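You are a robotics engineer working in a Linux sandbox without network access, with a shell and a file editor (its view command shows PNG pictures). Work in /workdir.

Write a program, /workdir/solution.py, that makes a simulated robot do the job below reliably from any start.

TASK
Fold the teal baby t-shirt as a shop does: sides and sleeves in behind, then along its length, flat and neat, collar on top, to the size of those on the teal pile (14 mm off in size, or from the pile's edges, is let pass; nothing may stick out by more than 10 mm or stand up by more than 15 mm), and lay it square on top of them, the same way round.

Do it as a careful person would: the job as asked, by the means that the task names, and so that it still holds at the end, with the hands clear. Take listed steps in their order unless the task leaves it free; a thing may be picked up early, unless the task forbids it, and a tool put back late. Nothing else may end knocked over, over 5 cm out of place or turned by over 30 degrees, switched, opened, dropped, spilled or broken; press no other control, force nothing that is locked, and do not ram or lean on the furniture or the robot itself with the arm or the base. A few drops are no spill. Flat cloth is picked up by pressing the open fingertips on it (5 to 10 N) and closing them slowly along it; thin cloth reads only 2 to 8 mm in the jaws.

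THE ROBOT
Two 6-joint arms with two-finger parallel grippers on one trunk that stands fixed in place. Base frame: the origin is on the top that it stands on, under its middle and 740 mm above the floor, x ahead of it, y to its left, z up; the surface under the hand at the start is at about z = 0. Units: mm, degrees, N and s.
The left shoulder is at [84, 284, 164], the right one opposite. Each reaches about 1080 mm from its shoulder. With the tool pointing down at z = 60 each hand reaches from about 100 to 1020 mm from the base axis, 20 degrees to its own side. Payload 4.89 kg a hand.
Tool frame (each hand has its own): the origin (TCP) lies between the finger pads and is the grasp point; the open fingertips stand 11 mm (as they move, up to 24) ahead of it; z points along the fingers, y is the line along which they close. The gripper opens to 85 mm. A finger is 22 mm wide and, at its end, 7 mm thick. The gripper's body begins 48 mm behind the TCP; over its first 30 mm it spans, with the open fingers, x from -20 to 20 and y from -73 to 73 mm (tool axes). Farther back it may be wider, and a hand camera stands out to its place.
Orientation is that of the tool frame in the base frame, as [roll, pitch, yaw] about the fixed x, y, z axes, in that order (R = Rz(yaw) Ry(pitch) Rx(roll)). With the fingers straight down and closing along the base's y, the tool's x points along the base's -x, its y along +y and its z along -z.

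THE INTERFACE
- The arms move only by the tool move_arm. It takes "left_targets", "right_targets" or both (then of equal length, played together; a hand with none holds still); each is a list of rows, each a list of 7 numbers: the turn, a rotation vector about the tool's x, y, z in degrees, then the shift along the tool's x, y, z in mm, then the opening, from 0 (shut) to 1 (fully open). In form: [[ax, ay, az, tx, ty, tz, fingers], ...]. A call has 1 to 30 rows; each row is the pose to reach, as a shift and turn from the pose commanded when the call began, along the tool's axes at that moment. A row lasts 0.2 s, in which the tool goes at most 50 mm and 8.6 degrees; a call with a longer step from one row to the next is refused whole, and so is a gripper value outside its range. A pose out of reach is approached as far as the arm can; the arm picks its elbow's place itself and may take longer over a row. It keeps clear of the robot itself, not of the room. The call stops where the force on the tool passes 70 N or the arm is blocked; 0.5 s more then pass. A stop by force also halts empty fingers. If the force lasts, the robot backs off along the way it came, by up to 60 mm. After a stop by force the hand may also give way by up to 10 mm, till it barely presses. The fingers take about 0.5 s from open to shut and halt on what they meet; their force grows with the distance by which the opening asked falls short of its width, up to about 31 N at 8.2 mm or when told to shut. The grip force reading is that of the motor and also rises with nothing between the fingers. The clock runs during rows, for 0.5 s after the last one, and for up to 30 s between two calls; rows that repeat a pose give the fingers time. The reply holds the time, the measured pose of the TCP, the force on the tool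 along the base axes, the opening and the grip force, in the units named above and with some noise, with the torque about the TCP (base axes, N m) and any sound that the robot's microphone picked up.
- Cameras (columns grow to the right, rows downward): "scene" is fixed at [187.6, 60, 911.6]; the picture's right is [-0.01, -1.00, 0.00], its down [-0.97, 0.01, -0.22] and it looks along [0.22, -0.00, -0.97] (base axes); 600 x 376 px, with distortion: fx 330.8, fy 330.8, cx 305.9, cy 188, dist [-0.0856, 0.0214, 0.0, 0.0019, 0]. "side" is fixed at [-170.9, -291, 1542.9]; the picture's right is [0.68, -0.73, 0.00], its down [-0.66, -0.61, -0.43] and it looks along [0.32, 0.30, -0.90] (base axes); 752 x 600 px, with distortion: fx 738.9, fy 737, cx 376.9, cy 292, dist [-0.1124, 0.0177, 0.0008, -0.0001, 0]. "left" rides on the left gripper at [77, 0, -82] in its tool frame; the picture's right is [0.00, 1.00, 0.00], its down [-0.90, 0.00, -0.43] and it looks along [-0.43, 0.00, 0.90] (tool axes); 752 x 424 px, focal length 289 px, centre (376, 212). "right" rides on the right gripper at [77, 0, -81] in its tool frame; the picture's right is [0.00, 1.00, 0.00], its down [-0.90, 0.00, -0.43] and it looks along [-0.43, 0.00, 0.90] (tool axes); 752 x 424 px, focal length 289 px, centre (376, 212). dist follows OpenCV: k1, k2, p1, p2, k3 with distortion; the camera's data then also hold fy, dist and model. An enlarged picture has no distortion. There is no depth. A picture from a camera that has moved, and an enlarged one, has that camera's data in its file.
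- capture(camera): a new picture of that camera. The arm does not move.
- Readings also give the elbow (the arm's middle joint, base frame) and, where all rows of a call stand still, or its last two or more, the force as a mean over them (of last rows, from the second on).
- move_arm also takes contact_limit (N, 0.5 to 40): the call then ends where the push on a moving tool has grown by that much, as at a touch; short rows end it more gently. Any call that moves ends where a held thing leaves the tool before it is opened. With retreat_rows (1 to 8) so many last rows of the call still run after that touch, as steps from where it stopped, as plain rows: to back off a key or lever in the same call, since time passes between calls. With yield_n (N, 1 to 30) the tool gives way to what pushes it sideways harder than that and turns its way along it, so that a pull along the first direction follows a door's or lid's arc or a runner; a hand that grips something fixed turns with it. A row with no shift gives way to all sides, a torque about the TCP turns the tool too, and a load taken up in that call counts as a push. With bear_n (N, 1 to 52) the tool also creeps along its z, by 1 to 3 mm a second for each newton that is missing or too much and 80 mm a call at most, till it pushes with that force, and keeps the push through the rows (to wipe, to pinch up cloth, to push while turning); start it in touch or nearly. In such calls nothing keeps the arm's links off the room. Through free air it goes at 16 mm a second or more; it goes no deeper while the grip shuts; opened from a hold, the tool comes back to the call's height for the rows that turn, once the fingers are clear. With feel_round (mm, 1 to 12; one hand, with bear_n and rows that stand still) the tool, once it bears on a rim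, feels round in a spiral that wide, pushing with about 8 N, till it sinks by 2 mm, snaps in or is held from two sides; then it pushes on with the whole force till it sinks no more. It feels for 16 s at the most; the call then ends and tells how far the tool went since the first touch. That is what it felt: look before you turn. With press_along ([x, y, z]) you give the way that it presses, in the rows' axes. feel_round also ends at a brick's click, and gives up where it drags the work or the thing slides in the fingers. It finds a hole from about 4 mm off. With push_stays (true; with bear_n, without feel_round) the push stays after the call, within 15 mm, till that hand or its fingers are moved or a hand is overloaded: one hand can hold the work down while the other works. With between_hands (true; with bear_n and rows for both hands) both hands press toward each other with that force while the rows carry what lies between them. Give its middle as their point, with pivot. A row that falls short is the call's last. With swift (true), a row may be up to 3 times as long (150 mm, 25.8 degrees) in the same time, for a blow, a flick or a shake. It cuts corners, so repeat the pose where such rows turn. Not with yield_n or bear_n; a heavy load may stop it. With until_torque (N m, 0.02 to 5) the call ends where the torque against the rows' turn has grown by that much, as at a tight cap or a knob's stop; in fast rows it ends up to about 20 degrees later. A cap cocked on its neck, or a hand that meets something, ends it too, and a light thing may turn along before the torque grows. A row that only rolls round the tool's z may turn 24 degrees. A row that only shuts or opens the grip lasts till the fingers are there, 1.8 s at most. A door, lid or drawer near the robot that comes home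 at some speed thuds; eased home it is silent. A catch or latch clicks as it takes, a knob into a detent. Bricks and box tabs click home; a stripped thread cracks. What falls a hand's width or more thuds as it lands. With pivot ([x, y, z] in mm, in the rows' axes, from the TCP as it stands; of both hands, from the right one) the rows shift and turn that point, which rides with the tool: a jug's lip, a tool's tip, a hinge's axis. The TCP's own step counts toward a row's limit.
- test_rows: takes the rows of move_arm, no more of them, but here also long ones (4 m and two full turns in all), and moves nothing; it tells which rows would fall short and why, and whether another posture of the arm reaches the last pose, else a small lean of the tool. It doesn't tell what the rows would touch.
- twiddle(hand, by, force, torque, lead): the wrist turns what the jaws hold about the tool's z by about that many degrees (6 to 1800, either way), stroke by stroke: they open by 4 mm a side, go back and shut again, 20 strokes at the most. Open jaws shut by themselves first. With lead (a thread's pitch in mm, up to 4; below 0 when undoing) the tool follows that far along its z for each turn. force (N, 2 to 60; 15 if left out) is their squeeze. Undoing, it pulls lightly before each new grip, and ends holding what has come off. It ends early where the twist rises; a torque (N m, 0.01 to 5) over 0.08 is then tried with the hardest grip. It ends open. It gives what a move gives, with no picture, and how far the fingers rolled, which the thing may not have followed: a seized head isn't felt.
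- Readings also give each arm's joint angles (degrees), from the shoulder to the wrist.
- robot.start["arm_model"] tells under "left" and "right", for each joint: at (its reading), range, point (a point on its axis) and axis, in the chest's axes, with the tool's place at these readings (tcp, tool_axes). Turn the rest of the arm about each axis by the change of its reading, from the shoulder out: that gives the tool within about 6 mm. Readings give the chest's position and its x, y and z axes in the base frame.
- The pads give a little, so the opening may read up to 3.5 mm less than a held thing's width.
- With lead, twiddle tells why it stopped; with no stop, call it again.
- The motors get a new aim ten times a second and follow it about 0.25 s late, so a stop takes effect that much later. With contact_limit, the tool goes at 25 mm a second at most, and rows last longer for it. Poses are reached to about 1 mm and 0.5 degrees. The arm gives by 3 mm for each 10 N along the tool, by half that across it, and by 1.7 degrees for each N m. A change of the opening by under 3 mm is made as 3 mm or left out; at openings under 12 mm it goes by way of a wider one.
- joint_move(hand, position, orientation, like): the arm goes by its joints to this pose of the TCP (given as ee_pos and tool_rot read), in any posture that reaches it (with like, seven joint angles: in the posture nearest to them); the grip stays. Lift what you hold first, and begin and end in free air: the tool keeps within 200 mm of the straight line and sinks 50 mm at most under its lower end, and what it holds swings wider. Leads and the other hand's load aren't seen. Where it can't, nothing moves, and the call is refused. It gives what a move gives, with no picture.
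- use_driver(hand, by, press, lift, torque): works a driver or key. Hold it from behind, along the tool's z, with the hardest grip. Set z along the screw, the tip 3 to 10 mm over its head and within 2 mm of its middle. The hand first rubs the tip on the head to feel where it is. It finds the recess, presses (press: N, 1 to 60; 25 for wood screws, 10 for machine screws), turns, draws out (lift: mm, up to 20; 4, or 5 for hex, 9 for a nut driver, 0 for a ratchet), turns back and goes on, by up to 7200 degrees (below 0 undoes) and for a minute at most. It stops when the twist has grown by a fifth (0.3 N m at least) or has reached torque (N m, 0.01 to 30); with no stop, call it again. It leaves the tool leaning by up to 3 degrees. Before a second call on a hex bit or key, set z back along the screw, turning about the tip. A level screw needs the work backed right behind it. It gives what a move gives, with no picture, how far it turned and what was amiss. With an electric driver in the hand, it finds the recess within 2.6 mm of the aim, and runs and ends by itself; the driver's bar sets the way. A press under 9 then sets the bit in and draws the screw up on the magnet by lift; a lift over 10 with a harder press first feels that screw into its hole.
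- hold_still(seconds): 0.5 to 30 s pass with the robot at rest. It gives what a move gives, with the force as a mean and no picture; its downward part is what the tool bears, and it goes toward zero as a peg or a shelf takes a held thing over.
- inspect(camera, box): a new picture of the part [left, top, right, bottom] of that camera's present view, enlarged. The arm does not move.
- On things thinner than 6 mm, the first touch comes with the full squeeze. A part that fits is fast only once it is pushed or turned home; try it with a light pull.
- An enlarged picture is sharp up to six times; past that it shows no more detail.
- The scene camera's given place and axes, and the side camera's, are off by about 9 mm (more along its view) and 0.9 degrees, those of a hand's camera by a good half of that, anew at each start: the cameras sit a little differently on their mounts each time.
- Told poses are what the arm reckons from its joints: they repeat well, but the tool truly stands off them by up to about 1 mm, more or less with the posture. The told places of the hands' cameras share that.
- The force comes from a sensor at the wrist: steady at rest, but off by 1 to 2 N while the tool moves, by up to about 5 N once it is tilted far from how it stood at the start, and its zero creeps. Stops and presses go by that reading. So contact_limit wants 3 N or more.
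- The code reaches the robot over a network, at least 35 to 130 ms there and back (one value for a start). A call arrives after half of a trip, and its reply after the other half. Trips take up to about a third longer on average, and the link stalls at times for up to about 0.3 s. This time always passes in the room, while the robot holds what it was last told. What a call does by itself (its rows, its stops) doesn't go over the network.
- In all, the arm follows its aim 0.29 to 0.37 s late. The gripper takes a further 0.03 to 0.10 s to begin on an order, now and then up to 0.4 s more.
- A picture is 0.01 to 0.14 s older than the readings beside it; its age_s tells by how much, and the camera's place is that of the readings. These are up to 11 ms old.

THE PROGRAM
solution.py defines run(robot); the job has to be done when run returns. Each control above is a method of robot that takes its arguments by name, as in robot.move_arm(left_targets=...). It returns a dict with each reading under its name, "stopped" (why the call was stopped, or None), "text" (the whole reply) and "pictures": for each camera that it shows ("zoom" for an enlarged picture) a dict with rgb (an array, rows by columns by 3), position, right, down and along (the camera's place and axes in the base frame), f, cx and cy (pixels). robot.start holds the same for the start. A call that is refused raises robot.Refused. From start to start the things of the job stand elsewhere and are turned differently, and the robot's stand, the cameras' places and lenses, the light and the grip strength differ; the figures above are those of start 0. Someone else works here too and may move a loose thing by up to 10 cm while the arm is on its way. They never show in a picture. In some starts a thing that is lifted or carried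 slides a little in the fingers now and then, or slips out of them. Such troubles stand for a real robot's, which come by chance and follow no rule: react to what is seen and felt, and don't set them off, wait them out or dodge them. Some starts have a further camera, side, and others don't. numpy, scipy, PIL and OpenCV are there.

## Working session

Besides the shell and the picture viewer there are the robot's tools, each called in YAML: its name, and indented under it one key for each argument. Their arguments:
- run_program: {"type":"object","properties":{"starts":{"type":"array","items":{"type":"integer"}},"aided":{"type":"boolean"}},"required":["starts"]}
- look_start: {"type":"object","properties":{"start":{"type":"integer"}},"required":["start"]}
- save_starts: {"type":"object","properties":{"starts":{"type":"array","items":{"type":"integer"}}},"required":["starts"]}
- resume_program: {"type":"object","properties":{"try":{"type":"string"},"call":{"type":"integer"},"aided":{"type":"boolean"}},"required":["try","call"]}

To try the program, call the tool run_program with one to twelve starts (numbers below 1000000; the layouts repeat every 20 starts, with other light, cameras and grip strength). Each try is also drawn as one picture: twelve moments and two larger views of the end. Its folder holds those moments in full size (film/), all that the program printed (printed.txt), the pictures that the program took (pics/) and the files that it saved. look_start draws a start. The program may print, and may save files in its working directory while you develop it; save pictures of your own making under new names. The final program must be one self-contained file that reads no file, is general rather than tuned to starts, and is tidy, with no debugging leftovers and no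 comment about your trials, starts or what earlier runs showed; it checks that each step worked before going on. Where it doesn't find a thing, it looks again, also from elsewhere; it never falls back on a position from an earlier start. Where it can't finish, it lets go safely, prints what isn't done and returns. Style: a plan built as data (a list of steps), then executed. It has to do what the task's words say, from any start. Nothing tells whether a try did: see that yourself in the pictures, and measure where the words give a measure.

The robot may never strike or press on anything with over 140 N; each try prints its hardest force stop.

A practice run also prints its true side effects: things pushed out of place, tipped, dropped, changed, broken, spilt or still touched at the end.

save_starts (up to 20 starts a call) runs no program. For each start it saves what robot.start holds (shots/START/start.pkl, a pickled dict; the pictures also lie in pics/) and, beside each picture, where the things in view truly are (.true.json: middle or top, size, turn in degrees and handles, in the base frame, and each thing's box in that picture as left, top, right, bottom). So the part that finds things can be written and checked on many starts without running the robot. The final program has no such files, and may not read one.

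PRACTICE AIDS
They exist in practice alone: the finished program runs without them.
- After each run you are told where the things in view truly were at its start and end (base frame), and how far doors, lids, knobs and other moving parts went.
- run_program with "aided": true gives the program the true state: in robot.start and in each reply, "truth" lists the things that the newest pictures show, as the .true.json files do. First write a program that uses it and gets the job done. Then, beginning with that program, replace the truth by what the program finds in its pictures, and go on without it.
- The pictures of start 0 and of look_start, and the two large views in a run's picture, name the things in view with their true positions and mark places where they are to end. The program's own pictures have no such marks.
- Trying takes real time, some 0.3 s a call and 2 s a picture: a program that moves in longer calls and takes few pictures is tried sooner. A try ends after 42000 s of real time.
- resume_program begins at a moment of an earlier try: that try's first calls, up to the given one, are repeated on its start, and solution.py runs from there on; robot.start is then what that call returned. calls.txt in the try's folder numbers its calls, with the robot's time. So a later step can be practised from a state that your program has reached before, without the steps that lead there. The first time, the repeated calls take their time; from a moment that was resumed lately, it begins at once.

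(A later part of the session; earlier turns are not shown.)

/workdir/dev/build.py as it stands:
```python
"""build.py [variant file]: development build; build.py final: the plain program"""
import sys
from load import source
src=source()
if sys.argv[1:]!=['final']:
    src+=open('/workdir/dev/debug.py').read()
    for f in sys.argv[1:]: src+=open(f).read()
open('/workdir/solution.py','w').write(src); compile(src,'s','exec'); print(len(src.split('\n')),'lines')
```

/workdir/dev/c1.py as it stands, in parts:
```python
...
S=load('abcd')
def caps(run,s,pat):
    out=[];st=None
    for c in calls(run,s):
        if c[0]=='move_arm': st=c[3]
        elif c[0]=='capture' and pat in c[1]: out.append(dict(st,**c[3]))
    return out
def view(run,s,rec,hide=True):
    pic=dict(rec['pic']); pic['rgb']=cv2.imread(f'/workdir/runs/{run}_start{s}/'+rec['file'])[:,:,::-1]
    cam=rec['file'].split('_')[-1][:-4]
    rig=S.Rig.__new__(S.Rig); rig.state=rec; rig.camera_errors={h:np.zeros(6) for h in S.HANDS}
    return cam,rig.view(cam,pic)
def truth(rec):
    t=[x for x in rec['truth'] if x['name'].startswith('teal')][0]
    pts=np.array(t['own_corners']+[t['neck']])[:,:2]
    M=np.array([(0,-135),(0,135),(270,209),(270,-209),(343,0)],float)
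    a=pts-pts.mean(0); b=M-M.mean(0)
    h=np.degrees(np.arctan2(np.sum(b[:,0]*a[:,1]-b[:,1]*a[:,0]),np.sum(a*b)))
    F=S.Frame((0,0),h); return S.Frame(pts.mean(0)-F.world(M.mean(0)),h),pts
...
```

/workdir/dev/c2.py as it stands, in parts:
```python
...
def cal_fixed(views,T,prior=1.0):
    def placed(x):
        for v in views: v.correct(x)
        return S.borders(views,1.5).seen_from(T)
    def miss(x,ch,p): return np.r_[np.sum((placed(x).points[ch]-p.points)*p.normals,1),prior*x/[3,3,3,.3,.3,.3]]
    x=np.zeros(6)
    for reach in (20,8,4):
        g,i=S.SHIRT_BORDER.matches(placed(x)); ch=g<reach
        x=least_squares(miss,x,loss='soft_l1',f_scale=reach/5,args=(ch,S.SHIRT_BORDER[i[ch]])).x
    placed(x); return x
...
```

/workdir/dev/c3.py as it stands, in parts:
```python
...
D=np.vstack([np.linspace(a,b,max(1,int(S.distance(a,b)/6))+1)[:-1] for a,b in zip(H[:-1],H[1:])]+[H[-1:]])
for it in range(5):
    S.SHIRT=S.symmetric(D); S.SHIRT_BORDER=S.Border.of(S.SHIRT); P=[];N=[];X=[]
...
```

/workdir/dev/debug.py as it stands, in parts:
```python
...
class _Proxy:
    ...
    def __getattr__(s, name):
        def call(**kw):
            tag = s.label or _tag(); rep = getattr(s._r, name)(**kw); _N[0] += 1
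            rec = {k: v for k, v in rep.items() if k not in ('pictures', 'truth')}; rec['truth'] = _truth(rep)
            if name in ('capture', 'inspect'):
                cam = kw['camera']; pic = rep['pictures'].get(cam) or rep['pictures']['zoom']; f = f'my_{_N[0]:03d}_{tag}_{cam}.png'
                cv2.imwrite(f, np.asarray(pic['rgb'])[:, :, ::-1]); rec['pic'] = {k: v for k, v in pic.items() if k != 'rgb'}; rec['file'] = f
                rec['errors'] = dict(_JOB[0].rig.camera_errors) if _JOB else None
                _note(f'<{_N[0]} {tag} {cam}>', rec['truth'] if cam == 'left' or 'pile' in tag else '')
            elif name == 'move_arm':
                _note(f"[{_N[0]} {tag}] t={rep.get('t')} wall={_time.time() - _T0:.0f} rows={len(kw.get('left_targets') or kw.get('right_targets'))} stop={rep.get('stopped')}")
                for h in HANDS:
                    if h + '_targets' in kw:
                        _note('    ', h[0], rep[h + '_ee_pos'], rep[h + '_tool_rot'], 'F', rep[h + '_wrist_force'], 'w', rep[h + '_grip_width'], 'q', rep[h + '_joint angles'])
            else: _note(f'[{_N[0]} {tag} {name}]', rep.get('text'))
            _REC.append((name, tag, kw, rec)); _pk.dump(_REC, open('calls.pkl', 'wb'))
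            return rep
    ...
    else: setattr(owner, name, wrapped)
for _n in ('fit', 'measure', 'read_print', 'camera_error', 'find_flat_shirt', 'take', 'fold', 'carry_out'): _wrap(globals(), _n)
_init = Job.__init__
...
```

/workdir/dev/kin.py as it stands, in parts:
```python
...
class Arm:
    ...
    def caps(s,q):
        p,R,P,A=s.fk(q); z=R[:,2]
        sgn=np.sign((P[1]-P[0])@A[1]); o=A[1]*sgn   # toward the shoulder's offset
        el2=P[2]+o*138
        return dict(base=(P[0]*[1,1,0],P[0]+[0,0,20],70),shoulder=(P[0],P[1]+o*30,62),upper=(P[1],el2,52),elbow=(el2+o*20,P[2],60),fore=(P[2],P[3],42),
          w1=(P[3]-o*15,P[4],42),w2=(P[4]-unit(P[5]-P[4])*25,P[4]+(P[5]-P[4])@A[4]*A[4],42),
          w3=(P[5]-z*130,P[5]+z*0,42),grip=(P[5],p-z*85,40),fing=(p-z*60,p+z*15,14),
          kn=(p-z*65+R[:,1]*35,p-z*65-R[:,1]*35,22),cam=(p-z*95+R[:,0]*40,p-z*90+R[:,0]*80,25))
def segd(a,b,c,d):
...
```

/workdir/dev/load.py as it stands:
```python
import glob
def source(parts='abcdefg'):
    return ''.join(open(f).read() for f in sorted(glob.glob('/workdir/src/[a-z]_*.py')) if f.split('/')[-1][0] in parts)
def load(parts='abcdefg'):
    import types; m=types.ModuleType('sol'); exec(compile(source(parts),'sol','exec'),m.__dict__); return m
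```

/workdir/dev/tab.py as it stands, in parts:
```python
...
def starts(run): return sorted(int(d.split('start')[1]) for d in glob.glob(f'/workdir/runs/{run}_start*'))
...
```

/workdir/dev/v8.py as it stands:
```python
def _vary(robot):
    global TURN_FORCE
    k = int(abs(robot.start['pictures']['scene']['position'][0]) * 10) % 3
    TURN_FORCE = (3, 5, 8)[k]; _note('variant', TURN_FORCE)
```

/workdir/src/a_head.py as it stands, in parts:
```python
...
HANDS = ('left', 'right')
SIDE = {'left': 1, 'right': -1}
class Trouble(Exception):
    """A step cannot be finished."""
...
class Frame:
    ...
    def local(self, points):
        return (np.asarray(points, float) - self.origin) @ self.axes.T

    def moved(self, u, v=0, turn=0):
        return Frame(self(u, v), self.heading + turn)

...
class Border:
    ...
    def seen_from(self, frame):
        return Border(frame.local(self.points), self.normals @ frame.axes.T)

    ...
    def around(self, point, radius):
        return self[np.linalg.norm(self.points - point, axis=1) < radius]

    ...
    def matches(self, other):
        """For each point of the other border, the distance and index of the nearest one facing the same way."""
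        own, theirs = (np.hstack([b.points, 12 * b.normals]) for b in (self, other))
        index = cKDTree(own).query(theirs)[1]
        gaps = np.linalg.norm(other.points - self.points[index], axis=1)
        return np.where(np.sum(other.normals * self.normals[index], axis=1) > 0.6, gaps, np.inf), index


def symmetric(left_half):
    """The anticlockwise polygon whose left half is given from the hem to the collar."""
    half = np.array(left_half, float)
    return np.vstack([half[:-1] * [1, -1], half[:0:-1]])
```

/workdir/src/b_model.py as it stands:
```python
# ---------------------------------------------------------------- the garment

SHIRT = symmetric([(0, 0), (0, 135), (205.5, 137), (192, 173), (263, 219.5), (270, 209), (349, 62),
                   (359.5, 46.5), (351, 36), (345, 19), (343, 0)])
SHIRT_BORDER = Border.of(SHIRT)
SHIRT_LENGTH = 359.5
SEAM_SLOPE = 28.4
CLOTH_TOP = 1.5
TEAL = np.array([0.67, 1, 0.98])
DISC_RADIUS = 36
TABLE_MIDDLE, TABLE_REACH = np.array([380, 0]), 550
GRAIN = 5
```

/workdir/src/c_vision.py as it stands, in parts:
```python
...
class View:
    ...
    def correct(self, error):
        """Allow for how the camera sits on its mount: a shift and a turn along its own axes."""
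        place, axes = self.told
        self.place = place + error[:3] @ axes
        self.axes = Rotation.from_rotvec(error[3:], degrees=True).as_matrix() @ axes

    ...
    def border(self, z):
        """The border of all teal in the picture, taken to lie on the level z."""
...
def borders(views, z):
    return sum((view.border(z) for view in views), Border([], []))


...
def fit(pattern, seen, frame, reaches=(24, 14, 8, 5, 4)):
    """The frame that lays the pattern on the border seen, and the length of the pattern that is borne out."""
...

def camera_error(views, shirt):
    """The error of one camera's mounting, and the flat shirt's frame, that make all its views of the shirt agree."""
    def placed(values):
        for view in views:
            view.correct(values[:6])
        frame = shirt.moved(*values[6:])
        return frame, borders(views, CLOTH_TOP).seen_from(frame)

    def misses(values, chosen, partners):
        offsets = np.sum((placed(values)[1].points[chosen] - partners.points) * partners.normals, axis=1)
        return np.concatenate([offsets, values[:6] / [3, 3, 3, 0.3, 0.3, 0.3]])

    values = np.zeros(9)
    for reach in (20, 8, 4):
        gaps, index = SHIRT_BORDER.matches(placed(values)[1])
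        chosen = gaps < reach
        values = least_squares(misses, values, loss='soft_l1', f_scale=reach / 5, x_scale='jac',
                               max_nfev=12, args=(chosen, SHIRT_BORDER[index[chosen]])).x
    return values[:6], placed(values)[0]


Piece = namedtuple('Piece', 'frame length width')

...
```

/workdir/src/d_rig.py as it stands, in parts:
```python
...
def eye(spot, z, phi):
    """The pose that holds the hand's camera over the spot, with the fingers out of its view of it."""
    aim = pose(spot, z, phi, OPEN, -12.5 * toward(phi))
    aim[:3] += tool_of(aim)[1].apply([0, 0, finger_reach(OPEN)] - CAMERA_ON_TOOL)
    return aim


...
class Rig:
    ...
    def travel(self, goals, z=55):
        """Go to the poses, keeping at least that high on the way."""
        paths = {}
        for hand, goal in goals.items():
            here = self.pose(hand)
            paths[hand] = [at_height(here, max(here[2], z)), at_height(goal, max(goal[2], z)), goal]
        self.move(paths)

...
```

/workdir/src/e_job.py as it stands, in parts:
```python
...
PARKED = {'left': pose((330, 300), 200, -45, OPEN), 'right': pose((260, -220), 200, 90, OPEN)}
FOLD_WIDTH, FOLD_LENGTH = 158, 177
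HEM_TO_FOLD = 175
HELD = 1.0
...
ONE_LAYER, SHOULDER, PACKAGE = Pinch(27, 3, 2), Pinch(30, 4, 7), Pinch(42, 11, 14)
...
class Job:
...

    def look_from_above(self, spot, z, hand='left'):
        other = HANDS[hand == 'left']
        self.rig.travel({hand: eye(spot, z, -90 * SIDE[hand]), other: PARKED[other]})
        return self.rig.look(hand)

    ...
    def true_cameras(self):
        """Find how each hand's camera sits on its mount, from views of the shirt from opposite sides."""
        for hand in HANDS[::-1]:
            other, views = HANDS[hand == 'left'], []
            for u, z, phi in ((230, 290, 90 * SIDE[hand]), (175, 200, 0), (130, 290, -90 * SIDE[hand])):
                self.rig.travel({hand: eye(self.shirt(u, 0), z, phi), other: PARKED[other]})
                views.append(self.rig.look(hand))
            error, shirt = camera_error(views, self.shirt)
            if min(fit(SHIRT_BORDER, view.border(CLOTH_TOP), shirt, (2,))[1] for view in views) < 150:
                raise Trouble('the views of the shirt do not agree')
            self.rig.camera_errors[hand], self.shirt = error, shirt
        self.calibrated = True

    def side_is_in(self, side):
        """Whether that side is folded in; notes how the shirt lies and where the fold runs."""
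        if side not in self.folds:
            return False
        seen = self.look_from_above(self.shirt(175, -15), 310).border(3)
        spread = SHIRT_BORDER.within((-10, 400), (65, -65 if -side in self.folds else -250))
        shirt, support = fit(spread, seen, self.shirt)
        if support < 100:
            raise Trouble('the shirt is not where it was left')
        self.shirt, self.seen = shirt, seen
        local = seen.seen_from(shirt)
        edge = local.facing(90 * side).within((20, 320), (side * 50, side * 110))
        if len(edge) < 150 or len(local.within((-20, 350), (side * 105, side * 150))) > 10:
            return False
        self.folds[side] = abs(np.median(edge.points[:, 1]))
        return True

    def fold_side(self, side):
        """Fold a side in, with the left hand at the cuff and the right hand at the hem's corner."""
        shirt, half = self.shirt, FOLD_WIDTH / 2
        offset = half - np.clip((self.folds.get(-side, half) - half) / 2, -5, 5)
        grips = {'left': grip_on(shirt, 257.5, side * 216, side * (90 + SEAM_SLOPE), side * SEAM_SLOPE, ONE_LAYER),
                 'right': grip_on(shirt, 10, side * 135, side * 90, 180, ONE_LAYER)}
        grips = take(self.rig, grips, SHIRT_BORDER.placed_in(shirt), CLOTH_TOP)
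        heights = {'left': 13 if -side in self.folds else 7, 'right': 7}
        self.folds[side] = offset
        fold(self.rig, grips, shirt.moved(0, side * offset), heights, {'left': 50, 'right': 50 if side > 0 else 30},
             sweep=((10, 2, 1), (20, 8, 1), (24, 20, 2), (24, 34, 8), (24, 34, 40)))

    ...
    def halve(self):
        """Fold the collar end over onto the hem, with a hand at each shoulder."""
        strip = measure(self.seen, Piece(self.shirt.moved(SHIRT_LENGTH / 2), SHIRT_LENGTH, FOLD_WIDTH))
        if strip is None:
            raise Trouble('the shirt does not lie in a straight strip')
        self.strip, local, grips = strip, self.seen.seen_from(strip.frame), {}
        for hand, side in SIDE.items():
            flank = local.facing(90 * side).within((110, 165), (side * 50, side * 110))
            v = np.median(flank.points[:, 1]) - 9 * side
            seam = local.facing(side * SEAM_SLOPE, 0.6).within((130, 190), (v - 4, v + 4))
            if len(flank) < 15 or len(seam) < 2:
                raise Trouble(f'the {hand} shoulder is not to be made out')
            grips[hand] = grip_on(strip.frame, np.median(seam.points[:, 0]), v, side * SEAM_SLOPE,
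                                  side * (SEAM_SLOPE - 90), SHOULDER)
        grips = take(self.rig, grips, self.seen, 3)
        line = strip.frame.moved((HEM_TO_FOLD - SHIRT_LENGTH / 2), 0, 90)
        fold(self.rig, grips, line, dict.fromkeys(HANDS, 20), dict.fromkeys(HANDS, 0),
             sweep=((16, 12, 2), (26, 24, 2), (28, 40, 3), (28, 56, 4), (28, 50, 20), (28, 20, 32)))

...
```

View /workdir/view/a.png

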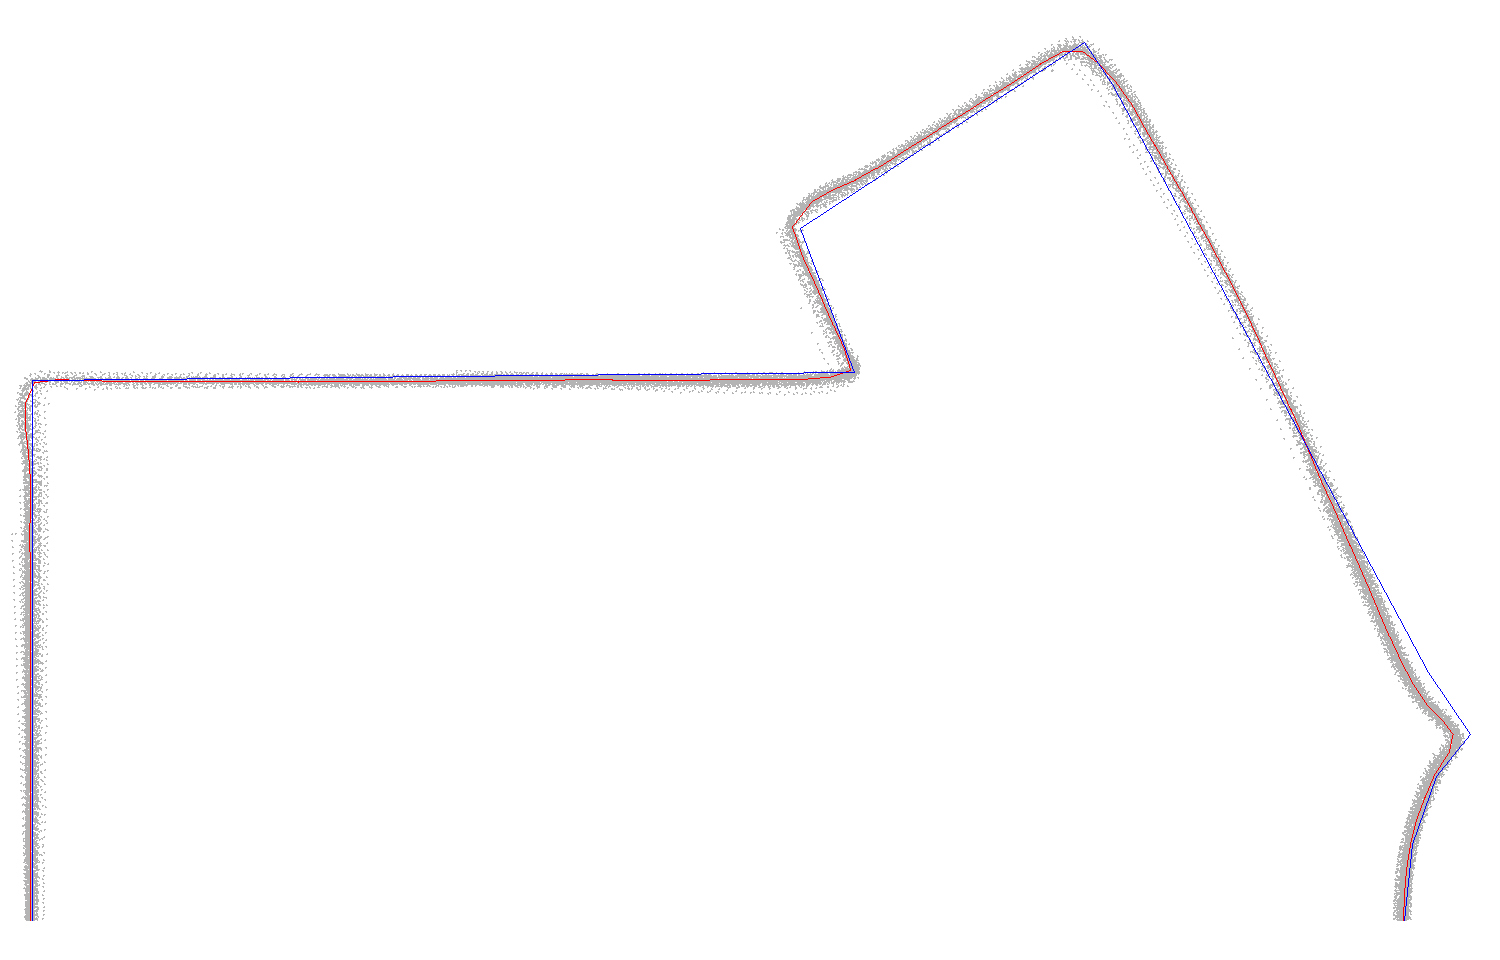

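```bash
cd /workdir/dev; sed -i 's/for it in range(5):/D=pickle.load(open("tpl.pkl","rb"))[0]\nfor it in range(8):/' c3.py; OMP_NUM_THREADS=1 python c3.py | cut -c1-3000; python - <<'EOF'
import pickle,cv2,numpy as np
D,P=pickle.load(open('/workdir/dev/tpl.pkl','rb'))
print(np.round(cv2.approxPolyDP(D.astype(np.float32),0.45,False)[:,0].astype(float),1).tolist())
EOF
```

```text
0 [ 1.06  2.18  0.04 -0.08  0.02  0.02] [2.98 3.59 5.49 0.28 0.4  0.27]
1 [ 1.04  1.94  0.06 -0.05  0.02  0.02] [2.98 3.57 5.49 0.28 0.4  0.27]
2 [ 1.03  1.78  0.1  -0.02  0.02  0.02] [2.97 3.56 5.48 0.27 0.4  0.27]
3 [ 1.01  1.67  0.16 -0.01  0.01  0.02] [2.97 3.56 5.48 0.27 0.4  0.27]
4 [ 1.01  1.6   0.22 -0.    0.01  0.02] [2.97 3.54 5.47 0.27 0.4  0.27]
5 [1.   1.55 0.29 0.   0.01 0.02] [2.97 3.54 5.47 0.27 0.4  0.27]
6 [0.99 1.52 0.36 0.01 0.01 0.02] [2.97 3.54 5.47 0.27 0.4  0.27]
7 [0.99 1.49 0.43 0.01 0.01 0.02] [2.97 3.53 5.46 0.27 0.4  0.27]
[[-0.1, 0.0], [-0.1, 6.1], [-0.0, 12.3], [-0.1, 18.4], [-0.0, 24.5], [0.0, 30.7], [-0.0, 36.8], [-0.0, 43.0], [-0.1, 49.1], [-0.1, 55.2], [-0.2, 61.4], [-0.0, 67.5], [-0.1, 73.6], [-0.1, 79.8], [-0.1, 85.9], [-0.3, 92.0], [-0.2, 98.2], [-0.2, 104.3], [-0.1, 110.5], [-0.5, 116.6], [-1.2, 122.7], [-1.4, 128.9], [0.9, 134.0], [6.1, 134.9], [12.1, 134.7], [18.1, 134.5], [24.2, 134.6], [30.2, 134.5], [36.3, 134.5], [42.3, 134.4], [48.4, 134.4], [54.4, 134.4], [60.4, 134.3], [66.5, 134.3], [72.6, 134.3], [78.6, 134.3], [84.6, 134.2], [90.7, 134.3], [96.7, 134.3], [102.8, 134.4], [108.8, 134.5], [114.9, 134.6], [120.9, 134.6], [126.9, 134.6], [133.0, 134.7], [139.0, 134.7], [145.1, 134.7], [151.1, 134.7], [157.2, 134.7], [163.2, 134.7], [169.2, 134.7], [175.3, 134.8], [181.3, 134.8], [187.4, 134.8], [193.5, 135.0], [199.5, 135.5], [204.5, 137.6], [202.5,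 142.8], [199.8, 148.4], [197.2, 154.3], [194.6, 160.2], [191.9, 166.1], [189.5, 173.5], [194.9, 179.5], [200.3, 182.5], [205.9, 185.0], [211.2, 187.9], [216.4, 191.1], [221.5, 194.4], [226.6, 197.6], [231.7, 200.9], [236.8, 204.2], [241.9, 207.4], [247.0, 210.7], [252.1, 214.1], [257.6, 217.0], [262.3, 216.7], [266.1, 213.8], [270.5, 209.2], [274.0, 204.1], [277.0, 198.7], [280.1, 193.4], [283.2, 188.0], [286.3, 182.6], [289.4, 177.3], [292.3, 171.9], [295.2, 166.4], [298.1, 161.0], [300.9, 155.5], [303.7, 149.9], [306.4, 144.4], [308.9, 138.7], [311.7, 133.2], [314.4, 127.6], [316.8, 122.0], [319.2, 116.2], [321.5, 110.5], [324.1, 104.8], [326.6, 99.2], [329.0, 93.4], [331.5, 87.8], [334.0, 82.1], [336.4, 76.4], [338.9, 70.7], [341.5, 65.0], [344.5, 59.3], [348.2, 53.8], [352.7, 49.3], [354.7, 46.6], [353.9, 42.1], [350.2, 36.5], [347.7, 30.8], [345.6, 25.1], [344.1, 19.2], [343.0, 12.8], [342.5, 6.4], [342.2, 0.0]]
[[-0.1, 0.0], [-0.1, 110.5], [-1.4, 128.9], [0.9, 134.0], [6.1, 134.9], [90.7, 134.3], [187.4, 134.8], [199.5, 135.5], [204.5, 137.6], [191.9, 166.1], [189.5, 173.5], [194.9, 179.5], [211.2, 187.9], [257.6, 217.0], [262.3, 216.7], [266.1, 213.8], [270.5, 209.2], [289.4, 177.3], [300.9, 155.5], [314.4, 127.6], [341.5, 65.0], [348.2, 53.8], [354.7, 46.6], [353.9, 42.1], [350.2, 36.5], [345.6, 25.1], [343.0, 12.8], [342.2, 0.0]]
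```

```bash
cd /workdir/dev; python - <<'EOF'
s=open('/workdir/src/b_model.py').read()
a=s.index('SHIRT = '); b=s.index('SHIRT_BORDER')
s=s[:a]+"""SHIRT = symmetric([(0, 0), (0, 114), (-1.3, 129), (1, 134.6), (187, 134.7), (204.5, 137), (189.5, 173.5),
                   (195, 179.5), (211, 188), (260, 218), (270.5, 209.2), (289.4, 177.3), (314.4, 127.6), (341.5, 65),
                   (348, 54), (355.5, 45), (350, 36.5), (345.5, 25), (343, 13), (342.2, 0)])
"""+s[b:]
s=s.replace('SHIRT_LENGTH = 359.5','SHIRT_LENGTH = 355')
open('/workdir/src/b_model.py','w').write(s)
EOF
cat > c4.py <<'EOF'
from c2 import *
def joint(views,shirt,w):
    def placed(x):
        for e,vs in zip(x[3:].reshape(-1,6),views):
            for v in vs: v.correct(e)
        F=shirt.moved(*x[:3]); return F,S.borders(sum(views,[]),1.5).seen_from(F)
    def miss(x,ch,p,wt): return np.r_[wt*np.sum((placed(x)[1].points[ch]-p.points)*p.normals,1),x[3:]/np.tile([3,3,5,.3,.35,.3],len(views))]
    x=np.zeros(3+6*len(views))
    for reach in (20,8,4,3):
        g,i=S.SHIRT_BORDER.matches(placed(x)[1]); ch=g<reach
        x=least_squares(miss,x,x_scale='jac',max_nfev=5,args=(ch,S.SHIRT_BORDER[i[ch]],w/np.hypot(1,3*g[ch]/reach))).x
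    return x[3:].reshape(-1,6),placed(x)[0]
def dd(T,F,p=(175,0)): d=T.local(F(*p))-p; return [d[0],d[1],F.heading-T.heading]
if __name__=='__main__':
  data=[]
  for s in starts('008'):
    recs=caps('008',s,'true_cam'); T,pts=truth(recs[-1]); hv=caps('008',s,'fold_side.take')[:2]
    data.append((s,T,[view('008',s,r)[1] for r in recs],[view('008',s,r)[1] for r in hv]))
  for w in (0.3,0.1,0.05):
    R=[]
    for s,T,vs,hv in data:
        e,F=joint([vs[:3],vs[3:]],T.moved(3,-4,1),w); row=dd(T,F)
        for v,ee,p in zip(hv,e[::-1],((257,216),(10,135))):
            v.correct(ee); G,n=S.fit(S.SHIRT_BORDER.around(p,75),v.border(1.5),F); row+=dd(F,G,p)
        R.append(row)
        if w==0.1: print(s,np.round(row,1),np.round(e,2).ravel().tolist())
    print(w,np.round(np.mean(R,0),2),np.round(np.std(R,0),2))
EOF
time OMP_NUM_THREADS=1 python c4.py
```

```text
0.3 [-0.06  0.   -0.06 -0.26 -1.54  1.06 -0.54 -0.68  0.12] [0.58 0.72 0.16 1.93 0.65 0.75 1.68 1.04 0.31]
20 [-0.2  0.5  0.  -0.1 -2.4  0.9 -1.2 -0.1  0.5] [-0.31, 3.39, 2.5, 0.18, 0.08, 0.32, 1.5, 1.1, -1.73, -0.06, 0.17, -0.22]
21 [ 1.  -0.2 -0.  -0.  -1.7  1.1 -1.9 -0.6  0. ] [2.11, -0.09, -11.16, -0.03, -0.45, 0.13, 2.07, 2.61, 1.87, 0.09, -0.06, -0.29]
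23 [-0.2 -1.1  0.  -7.1 -2.6  3.5  3.8  0.8 -0.4] [1.22, 2.69, -2.11, -0.02, -0.02, 0.03, -3.82, 5.18, -4.09, 0.15, 0.08, -0.02]
24 [ 0.3 -1.   0.1  0.8 -1.9  1.  -2.9  2.   0.2] [-1.35, -5.41, 5.38, -0.25, -0.05, 0.01, 5.16, 1.04, 8.17, 0.12, -0.25, -0.17]
25 [ 0.   0.2  0.2  1.  -3.   0.7 -0.9 -1.3  0.4] [-2.57, 0.55, -10.18, -0.0, 0.08, -0.23, -0.44, -0.49, 3.8, -0.27, 0.18, 0.21]
29 [-0.6  0.9 -0.2  0.5 -1.8  0.6 -0.4 -1.   0.2] [2.58, 0.57, -4.63, -0.08, -0.16, 0.07, -1.54, -0.14, 7.6, -0.14, 0.3, 0.02]
30 [-0.5  1.1 -0.3 -1.1 -1.4  1.2 -1.2 -1.1  0.4] [0.36, -1.43, 6.29, -0.04, -0.27, 0.2, -0.58, 0.43, -2.18, 0.02, 0.11, -0.14]
31 [ 0.5 -0.4 -0.1 -0.1 -0.3  0.8 -0.6 -1.1 -0.2] [-0.23, 5.62, -1.42, 0.17, -0.0, -0.06, -0.51, 1.25, -3.28, -0.0, -0.01, -0.07]
32 [-0.2 -0.8  0.   0.4 -1.8  0.7  1.  -0.6 -0.5] [-2.94, 4.58, 7.27, 0.27, 0.25, 0.14, -1.67, 3.1, -1.67, 0.14, 0.27, -0.01]
34 [-0.7  0.6  0.1  2.4 -0.8  0.5  0.2 -0.1  0.2] [1.98, -0.3, -1.0, 0.15, 0.21, -0.1, 3.89, -1.71, 5.23, 0.22, -0.34, 0.11]
37 [ 0.6  0.5 -0.2  0.2 -1.3  1.2 -1.1 -1.4  0.4] [6.8, -0.01, -0.47, -0.0, -0.02, -0.06, 2.25, -0.86, -4.49, -0.01, -0.38, -0.01]
39 [-1.1 -0.5  0.   0.7 -2.2  0.9  2.  -1.6  0.1] [2.93, 5.91, 8.68, 0.2, -0.35, -0.14, 0.7, 2.92, 2.0, 0.14, 0.27, 0.17]
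0.1 [-0.1  -0.03 -0.03 -0.21 -1.77  1.08 -0.27 -0.49  0.11] [0.58 0.72 0.13 2.22 0.73 0.75 1.75 0.99 0.3 ]
0.05 [-0.15 -0.06 -0.03 -0.26 -1.91  1.1  -0.04 -0.39  0.1 ] [0.59 0.7  0.15 2.4  0.89 0.76 2.03 1.06 0.3 ]
real	0m58.099s
user	0m57.287s
sys	0m0.727s
```

```bash
cd /workdir/src; python - <<'EOF'
s=open('c_vision.py').read()
a=s.index('def camera_error'); b=s.index('Piece = namedtuple')
s=s[:a]+'''def mounting_errors(views, shirt):
    """How each hand's camera sits on its mount, and the flat shirt's frame, such that all views of it agree."""
    def placed(values):
        for hand, error in zip(HANDS, values[3:].reshape(2, 6)):
            for view in views[hand]:
                view.correct(error)
        return borders(views['left'] + views['right'], CLOTH_TOP).seen_from(shirt.moved(*values[:3]))

    def misses(values, chosen, partners, weights):
        offsets = np.sum((placed(values).points[chosen] - partners.points) * partners.normals, axis=1)
        return np.concatenate([weights * offsets, values[3:] / np.tile(MOUNTING_SPREAD, 2)])

    values = np.zeros(15)
    for reach in (20, 8, 4, 3):
        gaps, index = SHIRT_BORDER.matches(placed(values))
        chosen = gaps < reach
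        pairs = chosen, SHIRT_BORDER[index[chosen]], 0.15 / np.hypot(1, 3 * gaps[chosen] / reach)
        values = least_squares(misses, values, x_scale='jac', max_nfev=5, args=pairs).x
    placed(values)
    return dict(zip(HANDS, values[3:].reshape(2, 6))), shirt.moved(*values[:3])


'''+s[b:]
open('c_vision.py','w').write(s)
s=open('b_model.py').read()
s=s.replace('SEAM_SLOPE = 28.4','CUFF_SLOPE, SEAM_SLOPE = 29, 23').replace('GRAIN = 5','GRAIN = 5\nMOUNTING_SPREAD = [3, 3, 5, 0.3, 0.3, 0.3]')
open('b_model.py','w').write(s)
s=open('e_job.py').read()
a=s.index("        for hand in HANDS[::-1]:\n            other, views"); b=s.index("    def side_is_in")
s=s[:a]+'''        views = {hand: [self.look_from_above(self.shirt(u, 0), z, hand, phi * SIDE[hand])
                        for u, z, phi in ((230, 290, 90), (175, 200, 0), (130, 290, -90))] for hand in HANDS[::-1]}
        errors, shirt = mounting_errors(views, self.shirt)
        if any(fit(SHIRT_BORDER, view.border(CLOTH_TOP), shirt, (2,))[1] < 150 for hand in HANDS for view in views[hand]):
            raise Trouble('the views of the shirt do not agree')
        self.rig.camera_errors, self.shirt, self.calibrated = errors, shirt, True

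'''+s[b:]
s=s.replace('''    def look_from_above(self, spot, z, hand='left'):
        other = HANDS[hand == 'left']
        self.rig.travel({hand: eye(spot, z, -90 * SIDE[hand]), other: PARKED[other]})''','''    def look_from_above(self, spot, z, hand='left', phi=None):
        other = HANDS[hand == 'left']
        self.rig.travel({hand: eye(spot, z, -90 * SIDE[hand] if phi is None else phi), other: PARKED[other]})''')
s=s.replace("side * (90 + SEAM_SLOPE), side * SEAM_SLOPE, ONE_LAYER","side * (90 + CUFF_SLOPE), side * CUFF_SLOPE, ONE_LAYER")
s=s.replace("v = np.median(flank.points[:, 1]) - 9 * side","v = side * max(abs(np.median(flank.points[:, 1])) - 9, 68)")
s=s.replace("HEM_TO_FOLD = 175","HEM_TO_FOLD = 173")
open('e_job.py','w').write(s)
s=open('../dev/debug.py').read().replace("'camera_error', ","'mounting_errors', ")
s=s.replace("rec['truth'] if cam == 'left' or 'pile' in tag else '')","[{k: v for k, v in x.items() if k not in ('name', 'corners')} for x in rec['truth'] if 'pile' in tag or x['name'][0] == 't'][:3] if cam == 'left' or 'pile' in tag else '')")
open('../dev/debug.py','w').write(s)
EOF
cd ../dev; sed -i 's/kn=(p-z\*65+R\[:,1\]\*35,p-z\*65-R\[:,1\]\*35,22)/kn=(p-z*65+R[:,1]*50,p-z*65-R[:,1]*50,24)/' kin.py; for k in 0 4; do OMP_NUM_THREADS=1 python fake.py $k 9 & done; wait
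```

```text
The shirt lies folded on the pile.
4 600.0 120 [(0, 'travel/place_shirt', 0, 'lw1-lwall', '1/14')]
The shirt lies folded on the pile.
0 650.0 118 []
The shirt lies folded on the pile.
9 650.0 117 [(0, 'travel/place_shirt', -10, 'rw3-shelf', '1/14')]
The shirt lies folded on the pile.
9 650.0 117 [(0, 'travel/place_shirt', -10, 'rw3-shelf', '1/14')]
```

```bash
cd /workdir/dev; python build.py v8.py; grep -n "mounting_errors\|CUFF_SLOPE" ../solution.py | head
```

```text
956 lines
129:CUFF_SLOPE, SEAM_SLOPE = 29, 23
318:def mounting_errors(views, shirt):
672:        errors, shirt = mounting_errors(views, self.shirt)
698:        grips = {'left': grip_on(shirt, 257.5, side * 216, side * (90 + CUFF_SLOPE), side * CUFF_SLOPE, ONE_LAYER),
930:for _n in ('fit', 'measure', 'read_print', 'mounting_errors', 'find_flat_shirt', 'take', 'fold', 'carry_out'): _wrap(globals(), _n)
```

run_program:
  starts: [20,21,23,24,25,29,30,31,32,34,37,39]
  aided: true

```text
start 20: the program ran to its end; ended at 118 s after 67 calls; force stops 0; side effects: none; picture: runs/009_start20/film.png
truly, at the start (base frame, mm): teal baby t-shirt middle [295.0, 38.0, 2.0], its own corners (two of the hem, then the upper outer ends) [[103.0, -84.0, 2.0], [123.0, 185.0, 5.0], [397.0, 240.0, 3.0], [367.0, -177.0, 3.0]], the middle of its top edge [455.0, 26.0, 2.0], 100% lying open; folded teal baby t-shirt middle [273.0, -330.0, 30.0], turned -117.0 degrees; folded teal baby t-shirt middle [271.0, -327.0, 10.0], turned -120.0 degrees; parcel tape middle [567.0, 460.0, 24.0], turned -86.0 degrees
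truly, at the end (base frame, mm): teal baby t-shirt middle [260.0, 50.0, 12.0], its own corners (two of the hem, then the upper outer ends) [[191.0, -2.0, 10.0], [180.0, 88.0, 10.0], [254.0, 2.0, 23.0], [230.0, 77.0, 5.0]], the middle of its top edge [174.0, 43.0, 3.0], 28% lying open; parcel tape middle [567.0, 460.0, 24.0], turned -86.0 degrees; folded teal baby t-shirt middle [271.0, -327.0, 10.0], turned -120.0 degrees; folded teal baby t-shirt middle [273.0, -330.0, 30.0], turned -117.0 degrees
Stopped: the fingers find nothing to bear on. Not done: turn it the same way round as the pile; lay it square on the pile; take the hands clear.

start 21: the program ran to its end; ended at 119 s after 67 calls; force stops 0; side effects: none; picture: runs/009_start21/film.png
truly, at the start (base frame, mm): teal baby t-shirt middle [316.0, 100.0, 2.0], its own corners (two of the hem, then the upper outer ends) [[206.0, -97.0, 2.0], [95.0, 148.0, 5.0], [310.0, 327.0, 3.0], [482.0, -54.0, 3.0]], the middle of its top edge [463.0, 167.0, 2.0], 100% lying open; ribbon spool middle [563.0, 332.0, 573.0], turned -80.0 degrees; twine ball middle [551.0, -121.0, 597.0], turned -95.0 degrees; twine ball middle [548.0, -213.0, 597.0], turned -92.0 degrees; twine ball middle [548.0, -24.0, 597.0], turned -87.0 degrees; ribbon spool middle [564.0, 213.0, 573.0], turned -100.0 degrees; ribbon spool middle [561.0, 86.0, 573.0], turned -83.0 degrees; parcel tape middle [567.0, 460.0, 24.0], turned -86.0 degrees; folded teal baby t-shirt middle [297.0, -384.0, 30.0], turned -71.0 degrees; folded teal baby t-shirt middle [293.0, -376.0, 10.0], turned -74.0 degrees
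truly, at the end (base frame, mm): teal baby t-shirt middle [264.0, 43.0, 13.0], its own corners (two of the hem, then the upper outer ends) [[185.0, -10.0, 11.0], [180.0, 80.0, 12.0], [258.0, -3.0, 24.0], [291.0, 14.0, 12.0]], the middle of its top edge [180.0, 35.0, 8.0], 28% lying open; parcel tape middle [567.0, 460.0, 24.0], turned -86.0 degrees; ribbon spool middle [563.0, 332.0, 573.0], turned -80.0 degrees; ribbon spool middle [564.0, 213.0, 573.0], turned -100.0 degrees; folded teal baby t-shirt middle [297.0, -384.0, 30.0], turned -71.0 degrees; folded teal baby t-shirt middle [293.0, -376.0, 10.0], turned -74.0 degrees
Stopped: the fingers find nothing to bear on. Not done: turn it the same way round as the pile; lay it square on the pile; take the hands clear.

start 23: the program ran to its end; ended at 156 s after 86 calls; force stops 0; side effects: none; picture: runs/009_start23/film.png
truly, at the start (base frame, mm): teal baby t-shirt middle [402.0, 82.0, 2.0], its own corners (two of the hem, then the upper outer ends) [[190.0, 4.0, 2.0], [266.0, 262.0, 5.0], [546.0, 257.0, 3.0], [427.0, -144.0, 3.0]], the middle of its top edge [557.0, 36.0, 2.0], 100% lying open; twine ball middle [650.0, -122.0, 597.0], turned -95.0 degrees; parcel tape middle [667.0, 460.0, 24.0], turned -86.0 degrees; twine ball middle [648.0, -24.0, 597.0], turned -87.0 degrees; twine ball middle [648.0, -214.0, 597.0], turned -92.0 degrees; folded teal baby t-shirt middle [366.0, -380.0, 30.0], turned -118.0 degrees; folded teal baby t-shirt middle [364.0, -377.0, 10.0], turned -120.0 degrees
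truly, at the end (base frame, mm): teal baby t-shirt middle [362.0, -373.0, 54.0], its own corners (two of the hem, then the upper outer ends) [[459.0, -366.0, 52.0], [403.0, -446.0, 49.0], [387.0, -327.0, 62.0], [371.0, -369.0, 46.0]], the middle of its top edge [439.0, -402.0, 45.0], 27% lying open; folded teal baby t-shirt middle [366.0, -380.0, 30.0], turned -118.0 degrees; folded teal baby t-shirt middle [364.0, -377.0, 10.0], turned -120.0 degrees; parcel middle [662.0, -490.0, 50.0], turned -86.0 degrees; parcel tape middle [667.0, 460.0, 24.0], turned -86.0 degrees
The shirt lies folded on the pile.

start 24: the program ran to its end; ended at 119 s after 64 calls; force stops 0; side effects: none; picture: runs/009_start24/film.png
truly, at the start (base frame, mm): teal baby t-shirt middle [242.0, 160.0, 2.0], its own corners (two of the hem, then the upper outer ends) [[80.0, 2.0, 2.0], [43.0, 269.0, 5.0], [300.0, 380.0, 3.0], [357.0, -35.0, 3.0]], the middle of its top edge [401.0, 182.0, 2.0], 100% lying open; parcel tape middle [517.0, 510.0, 24.0], turned -86.0 degrees; twine ball middle [498.0, 26.0, 597.0], turned -87.0 degrees; ribbon spool middle [511.0, 136.0, 573.0], turned -83.0 degrees; twine ball middle [501.0, -72.0, 597.0], turned -95.0 degrees; twine ball middle [498.0, -163.0, 597.0], turned -92.0 degrees; folded teal baby t-shirt middle [287.0, -335.0, 30.0], turned -91.0 degrees; folded teal baby t-shirt middle [284.0, -334.0, 10.0], turned -94.0 degrees
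truly, at the end (base frame, mm): teal baby t-shirt middle [331.0, 23.0, 13.0], its own corners (two of the hem, then the upper outer ends) [[418.0, 56.0, 11.0], [408.0, -25.0, 12.0], [347.0, 68.0, 23.0], [317.0, 35.0, 6.0]], the middle of its top edge [411.0, 14.0, 7.0], 28% lying open; folded teal baby t-shirt middle [287.0, -335.0, 30.0], turned -91.0 degrees; folded teal baby t-shirt middle [284.0, -334.0, 10.0], turned -94.0 degrees; parcel middle [512.0, -440.0, 50.0], turned -86.0 degrees; parcel tape middle [517.0, 510.0, 24.0], turned -86.0 degrees; ribbon spool middle [511.0, 136.0, 573.0], turned -83.0 degrees
The shirt lies folded on the pile.

start 25: the program ran to its end; ended at 121 s after 68 calls; force stops 0; side effects: none; picture: runs/009_start25/film.png
truly, at the start (base frame, mm): teal baby t-shirt middle [342.0, 92.0, 2.0], its own corners (two of the hem, then the upper outer ends) [[200.0, -84.0, 2.0], [133.0, 177.0, 5.0], [376.0, 316.0, 3.0], [479.0, -89.0, 3.0]], the middle of its top edge [498.0, 132.0, 2.0], 100% lying open; ribbon spool middle [564.0, 213.0, 573.0], turned -100.0 degrees; ribbon spool middle [563.0, 332.0, 573.0], turned -80.0 degrees; twine ball middle [550.0, -122.0, 597.0], turned -95.0 degrees; twine ball middle [548.0, -24.0, 597.0], turned -87.0 degrees; ribbon spool middle [561.0, 86.0, 573.0], turned -83.0 degrees; twine ball middle [548.0, -214.0, 597.0], turned -92.0 degrees; folded teal baby t-shirt middle [252.0, -332.0, 30.0], turned -81.0 degrees; parcel tape middle [567.0, 460.0, 24.0], turned -86.0 degrees; folded teal baby t-shirt middle [250.0, -325.0, 10.0], turned -84.0 degrees
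truly, at the end (base frame, mm): teal baby t-shirt middle [263.0, 44.0, 14.0], its own corners (two of the hem, then the upper outer ends) [[186.0, -1.0, 13.0], [178.0, 82.0, 11.0], [257.0, -6.0, 28.0], [307.0, 19.0, 15.0]], the middle of its top edge [180.0, 33.0, 7.0], 28% lying open; parcel tape middle [567.0, 460.0, 24.0], turned -86.0 degrees; folded teal baby t-shirt middle [252.0, -332.0, 30.0], turned -81.0 degrees; folded teal baby t-shirt middle [250.0, -325.0, 10.0], turned -84.0 degrees; ribbon spool middle [563.0, 332.0, 573.0], turned -80.0 degrees; ribbon spool middle [564.0, 213.0, 573.0], turned -100.0 degrees
Stopped: the fingers find nothing to bear on. Not done: turn it the same way round as the pile; lay it square on the pile; take the hands clear.

start 29: the program ran to its end; ended at 140 s after 73 calls; force stops 0; side effects: none; picture: runs/009_start29/film.png
truly, at the start (base frame, mm): teal baby t-shirt middle [353.0, 48.0, 2.0], its own corners (two of the hem, then the upper outer ends) [[172.0, -89.0, 2.0], [169.0, 180.0, 5.0], [438.0, 258.0, 3.0], [443.0, -160.0, 3.0]], the middle of its top edge [513.0, 50.0, 2.0], 100% lying open; parcel tape middle [567.0, 460.0, 24.0], turned -86.0 degrees; folded teal baby t-shirt middle [413.0, -284.0, 30.0], turned -64.0 degrees; folded teal baby t-shirt middle [408.0, -277.0, 10.0], turned -67.0 degrees
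truly, at the end (base frame, mm): teal baby t-shirt middle [405.0, -291.0, 54.0], its own corners (two of the hem, then the upper outer ends) [[460.0, -204.0, 51.0], [483.0, -304.0, 52.0], [371.0, -260.0, 59.0], [369.0, -282.0, 52.0]], the middle of its top edge [476.0, -245.0, 44.0], 27% lying open; folded teal baby t-shirt middle [413.0, -284.0, 30.0], turned -64.0 degrees; folded teal baby t-shirt middle [408.0, -277.0, 10.0], turned -67.0 degrees; parcel middle [562.0, -490.0, 50.0], turned -86.0 degrees; parcel tape middle [567.0, 460.0, 24.0], turned -86.0 degrees
The shirt lies folded on the pile.

start 30: the program ran to its end; ended at 154 s after 80 calls; force stops 0; side effects: none; picture: runs/009_start30/film.png
truly, at the start (base frame, mm): teal baby t-shirt middle [253.0, 86.0, 2.0], its own corners (two of the hem, then the upper outer ends) [[95.0, -76.0, 2.0], [51.0, 190.0, 5.0], [305.0, 307.0, 3.0], [373.0, -106.0, 3.0]], the middle of its top edge [411.0, 112.0, 2.0], 100% lying open; parcel tape middle [567.0, 460.0, 24.0], turned -86.0 degrees; folded teal baby t-shirt middle [301.0, -342.0, 30.0], turned -113.0 degrees; folded teal baby t-shirt middle [298.0, -342.0, 10.0], turned -116.0 degrees
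truly, at the end (base frame, mm): teal baby t-shirt middle [292.0, -338.0, 53.0], its own corners (two of the hem, then the upper outer ends) [[390.0, -325.0, 50.0], [348.0, -412.0, 53.0], [310.0, -295.0, 58.0], [289.0, -313.0, 45.0]], the middle of its top edge [370.0, -370.0, 45.0], 28% lying open; folded teal baby t-shirt middle [301.0, -342.0, 30.0], turned -113.0 degrees; folded teal baby t-shirt middle [298.0, -342.0, 10.0], turned -116.0 degrees; parcel tape middle [567.0, 460.0, 24.0], turned -86.0 degrees; parcel middle [562.0, -490.0, 50.0], turned -86.0 degrees
The shirt lies folded on the pile.

start 31: the program ran to its end; ended at 125 s after 67 calls; force stops 0; side effects: none; picture: runs/009_start31/film.png
truly, at the start (base frame, mm): teal baby t-shirt middle [372.0, 94.0, 2.0], its own corners (two of the hem, then the upper outer ends) [[167.0, -3.0, 2.0], [219.0, 261.0, 5.0], [498.0, 282.0, 3.0], [417.0, -128.0, 3.0]], the middle of its top edge [529.0, 63.0, 2.0], 100% lying open; parcel tape middle [567.0, 460.0, 24.0], turned -86.0 degrees; folded teal baby t-shirt middle [189.0, -210.0, 30.0], turned -101.0 degrees; folded teal baby t-shirt middle [185.0, -214.0, 10.0], turned -103.0 degrees; ribbon spool middle [561.0, 86.0, 573.0], turned -83.0 degrees
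truly, at the end (base frame, mm): teal baby t-shirt middle [262.0, 48.0, 13.0], its own corners (two of the hem, then the upper outer ends) [[192.0, 4.0, 12.0], [179.0, 87.0, 11.0], [257.0, -7.0, 20.0], [244.0, 83.0, 9.0]], the middle of its top edge [176.0, 40.0, 5.0], 28% lying open; folded teal baby t-shirt middle [189.0, -210.0, 30.0], turned -101.0 degrees; folded teal baby t-shirt middle [185.0, -214.0, 10.0], turned -103.0 degrees; parcel tape middle [567.0, 460.0, 24.0], turned -86.0 degrees
Stopped: the fingers find nothing to bear on. Not done: turn it the same way round as the pile; lay it square on the pile; take the hands clear.

start 32: the program ran to its end; ended at 121 s after 67 calls; force stops 0; side effects: none; picture: runs/009_start32/film.png
truly, at the start (base frame, mm): teal baby t-shirt middle [466.0, 134.0, 2.0], its own corners (two of the hem, then the upper outer ends) [[271.0, 17.0, 2.0], [297.0, 285.0, 5.0], [573.0, 333.0, 3.0], [533.0, -83.0, 3.0]], the middle of its top edge [626.0, 118.0, 2.0], 100% lying open; ribbon spool middle [663.0, 332.0, 573.0], turned -80.0 degrees; folded teal baby t-shirt middle [291.0, -345.0, 30.0], turned -95.0 degrees; parcel tape middle [667.0, 460.0, 24.0], turned -86.0 degrees; folded teal baby t-shirt middle [287.0, -346.0, 10.0], turned -97.0 degrees; parcel middle [662.0, -490.0, 50.0], turned -86.0 degrees
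truly, at the end (base frame, mm): teal baby t-shirt middle [264.0, 44.0, 12.0], its own corners (two of the hem, then the upper outer ends) [[187.0, -6.0, 10.0], [177.0, 93.0, 11.0], [256.0, -7.0, 27.0], [310.0, 20.0, 7.0]], the middle of its top edge [179.0, 34.0, 8.0], 29% lying open; folded teal baby t-shirt middle [291.0, -345.0, 30.0], turned -95.0 degrees; parcel tape middle [667.0, 460.0, 24.0], turned -86.0 degrees
Stopped: the fingers find nothing to bear on. Not done: turn it the same way round as the pile; lay it square on the pile; take the hands clear.

start 34: the program ran to its end; ended at 124 s after 68 calls; force stops 0; side effects: none; picture: runs/009_start34/film.png
truly, at the start (base frame, mm): teal baby t-shirt middle [377.0, 142.0, 2.0], its own corners (two of the hem, then the upper outer ends) [[248.0, -44.0, 2.0], [162.0, 211.0, 5.0], [394.0, 368.0, 3.0], [528.0, -28.0, 3.0]], the middle of its top edge [530.0, 194.0, 2.0], 100% lying open; parcel tape middle [617.0, 510.0, 24.0], turned -86.0 degrees; folded teal baby t-shirt middle [363.0, -311.0, 30.0], turned -127.0 degrees; folded teal baby t-shirt middle [361.0, -303.0, 10.0], turned -129.0 degrees
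truly, at the end (base frame, mm): teal baby t-shirt middle [262.0, 48.0, 12.0], its own corners (two of the hem, then the upper outer ends) [[191.0, -3.0, 11.0], [185.0, 72.0, 11.0], [251.0, 5.0, 17.0], [245.0, 57.0, 5.0]], the middle of its top edge [180.0, 41.0, 7.0], 28% lying open; folded teal baby t-shirt middle [361.0, -303.0, 10.0], turned -129.0 degrees; folded teal baby t-shirt middle [363.0, -311.0, 30.0], turned -127.0 degrees; parcel tape middle [617.0, 510.0, 24.0], turned -86.0 degrees
Stopped: the fingers find nothing to bear on. Not done: turn it the same way round as the pile; lay it square on the pile; take the hands clear.

start 37: the program ran to its end; ended at 143 s after 74 calls; force stops 0; side effects: none; picture: runs/009_start37/film.png
truly, at the start (base frame, mm): teal baby t-shirt middle [282.0, 28.0, 2.0], its own corners (two of the hem, then the upper outer ends) [[95.0, -100.0, 2.0], [104.0, 169.0, 5.0], [377.0, 234.0, 3.0], [362.0, -184.0, 3.0]], the middle of its top edge [442.0, 22.0, 2.0], 100% lying open; parcel tape middle [567.0, 460.0, 24.0], turned -86.0 degrees; folded teal baby t-shirt middle [320.0, -308.0, 30.0], turned -61.0 degrees; folded teal baby t-shirt middle [315.0, -304.0, 10.0], turned -64.0 degrees
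truly, at the end (base frame, mm): teal baby t-shirt middle [313.0, -313.0, 53.0], its own corners (two of the hem, then the upper outer ends) [[369.0, -236.0, 52.0], [407.0, -312.0, 56.0], [283.0, -279.0, 64.0], [286.0, -304.0, 48.0]], the middle of its top edge [386.0, -269.0, 47.0], 28% lying open; folded teal baby t-shirt middle [320.0, -308.0, 30.0], turned -61.0 degrees; folded teal baby t-shirt middle [315.0, -304.0, 10.0], turned -64.0 degrees; parcel tape middle [567.0, 460.0, 24.0], turned -86.0 degrees; parcel middle [562.0, -490.0, 50.0], turned -86.0 degrees
The shirt lies folded on the pile.

start 39: the program ran to its end; ended at 139 s after 68 calls; force stops 0; side effects: none; picture: runs/009_start39/film.png
truly, at the start (base frame, mm): teal baby t-shirt middle [364.0, 76.0, 2.0], its own corners (two of the hem, then the upper outer ends) [[144.0, 25.0, 2.0], [251.0, 272.0, 5.0], [528.0, 233.0, 3.0], [362.0, -150.0, 3.0]], the middle of its top edge [512.0, 12.0, 2.0], 100% lying open; folded teal baby t-shirt middle [334.0, -258.0, 30.0], turned -91.0 degrees; folded teal baby t-shirt middle [331.0, -257.0, 10.0], turned -93.0 degrees; parcel tape middle [567.0, 460.0, 24.0], turned -86.0 degrees
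truly, at the end (base frame, mm): teal baby t-shirt middle [291.0, 63.0, 11.0], its own corners (two of the hem, then the upper outer ends) [[203.0, 83.0, 10.0], [274.0, 150.0, 9.0], [251.0, 34.0, 17.0], [303.0, 93.0, 9.0]], the middle of its top edge [230.0, 126.0, 4.0], 29% lying open; folded teal baby t-shirt middle [334.0, -258.0, 30.0], turned -91.0 degrees; folded teal baby t-shirt middle [331.0, -257.0, 10.0], turned -93.0 degrees; parcel tape middle [567.0, 460.0, 24.0], turned -86.0 degrees
Stopped: the left hand cannot reach its place. Not done: turn it the same way round as the pile; lay it square on the pile; take the hands clear.
```

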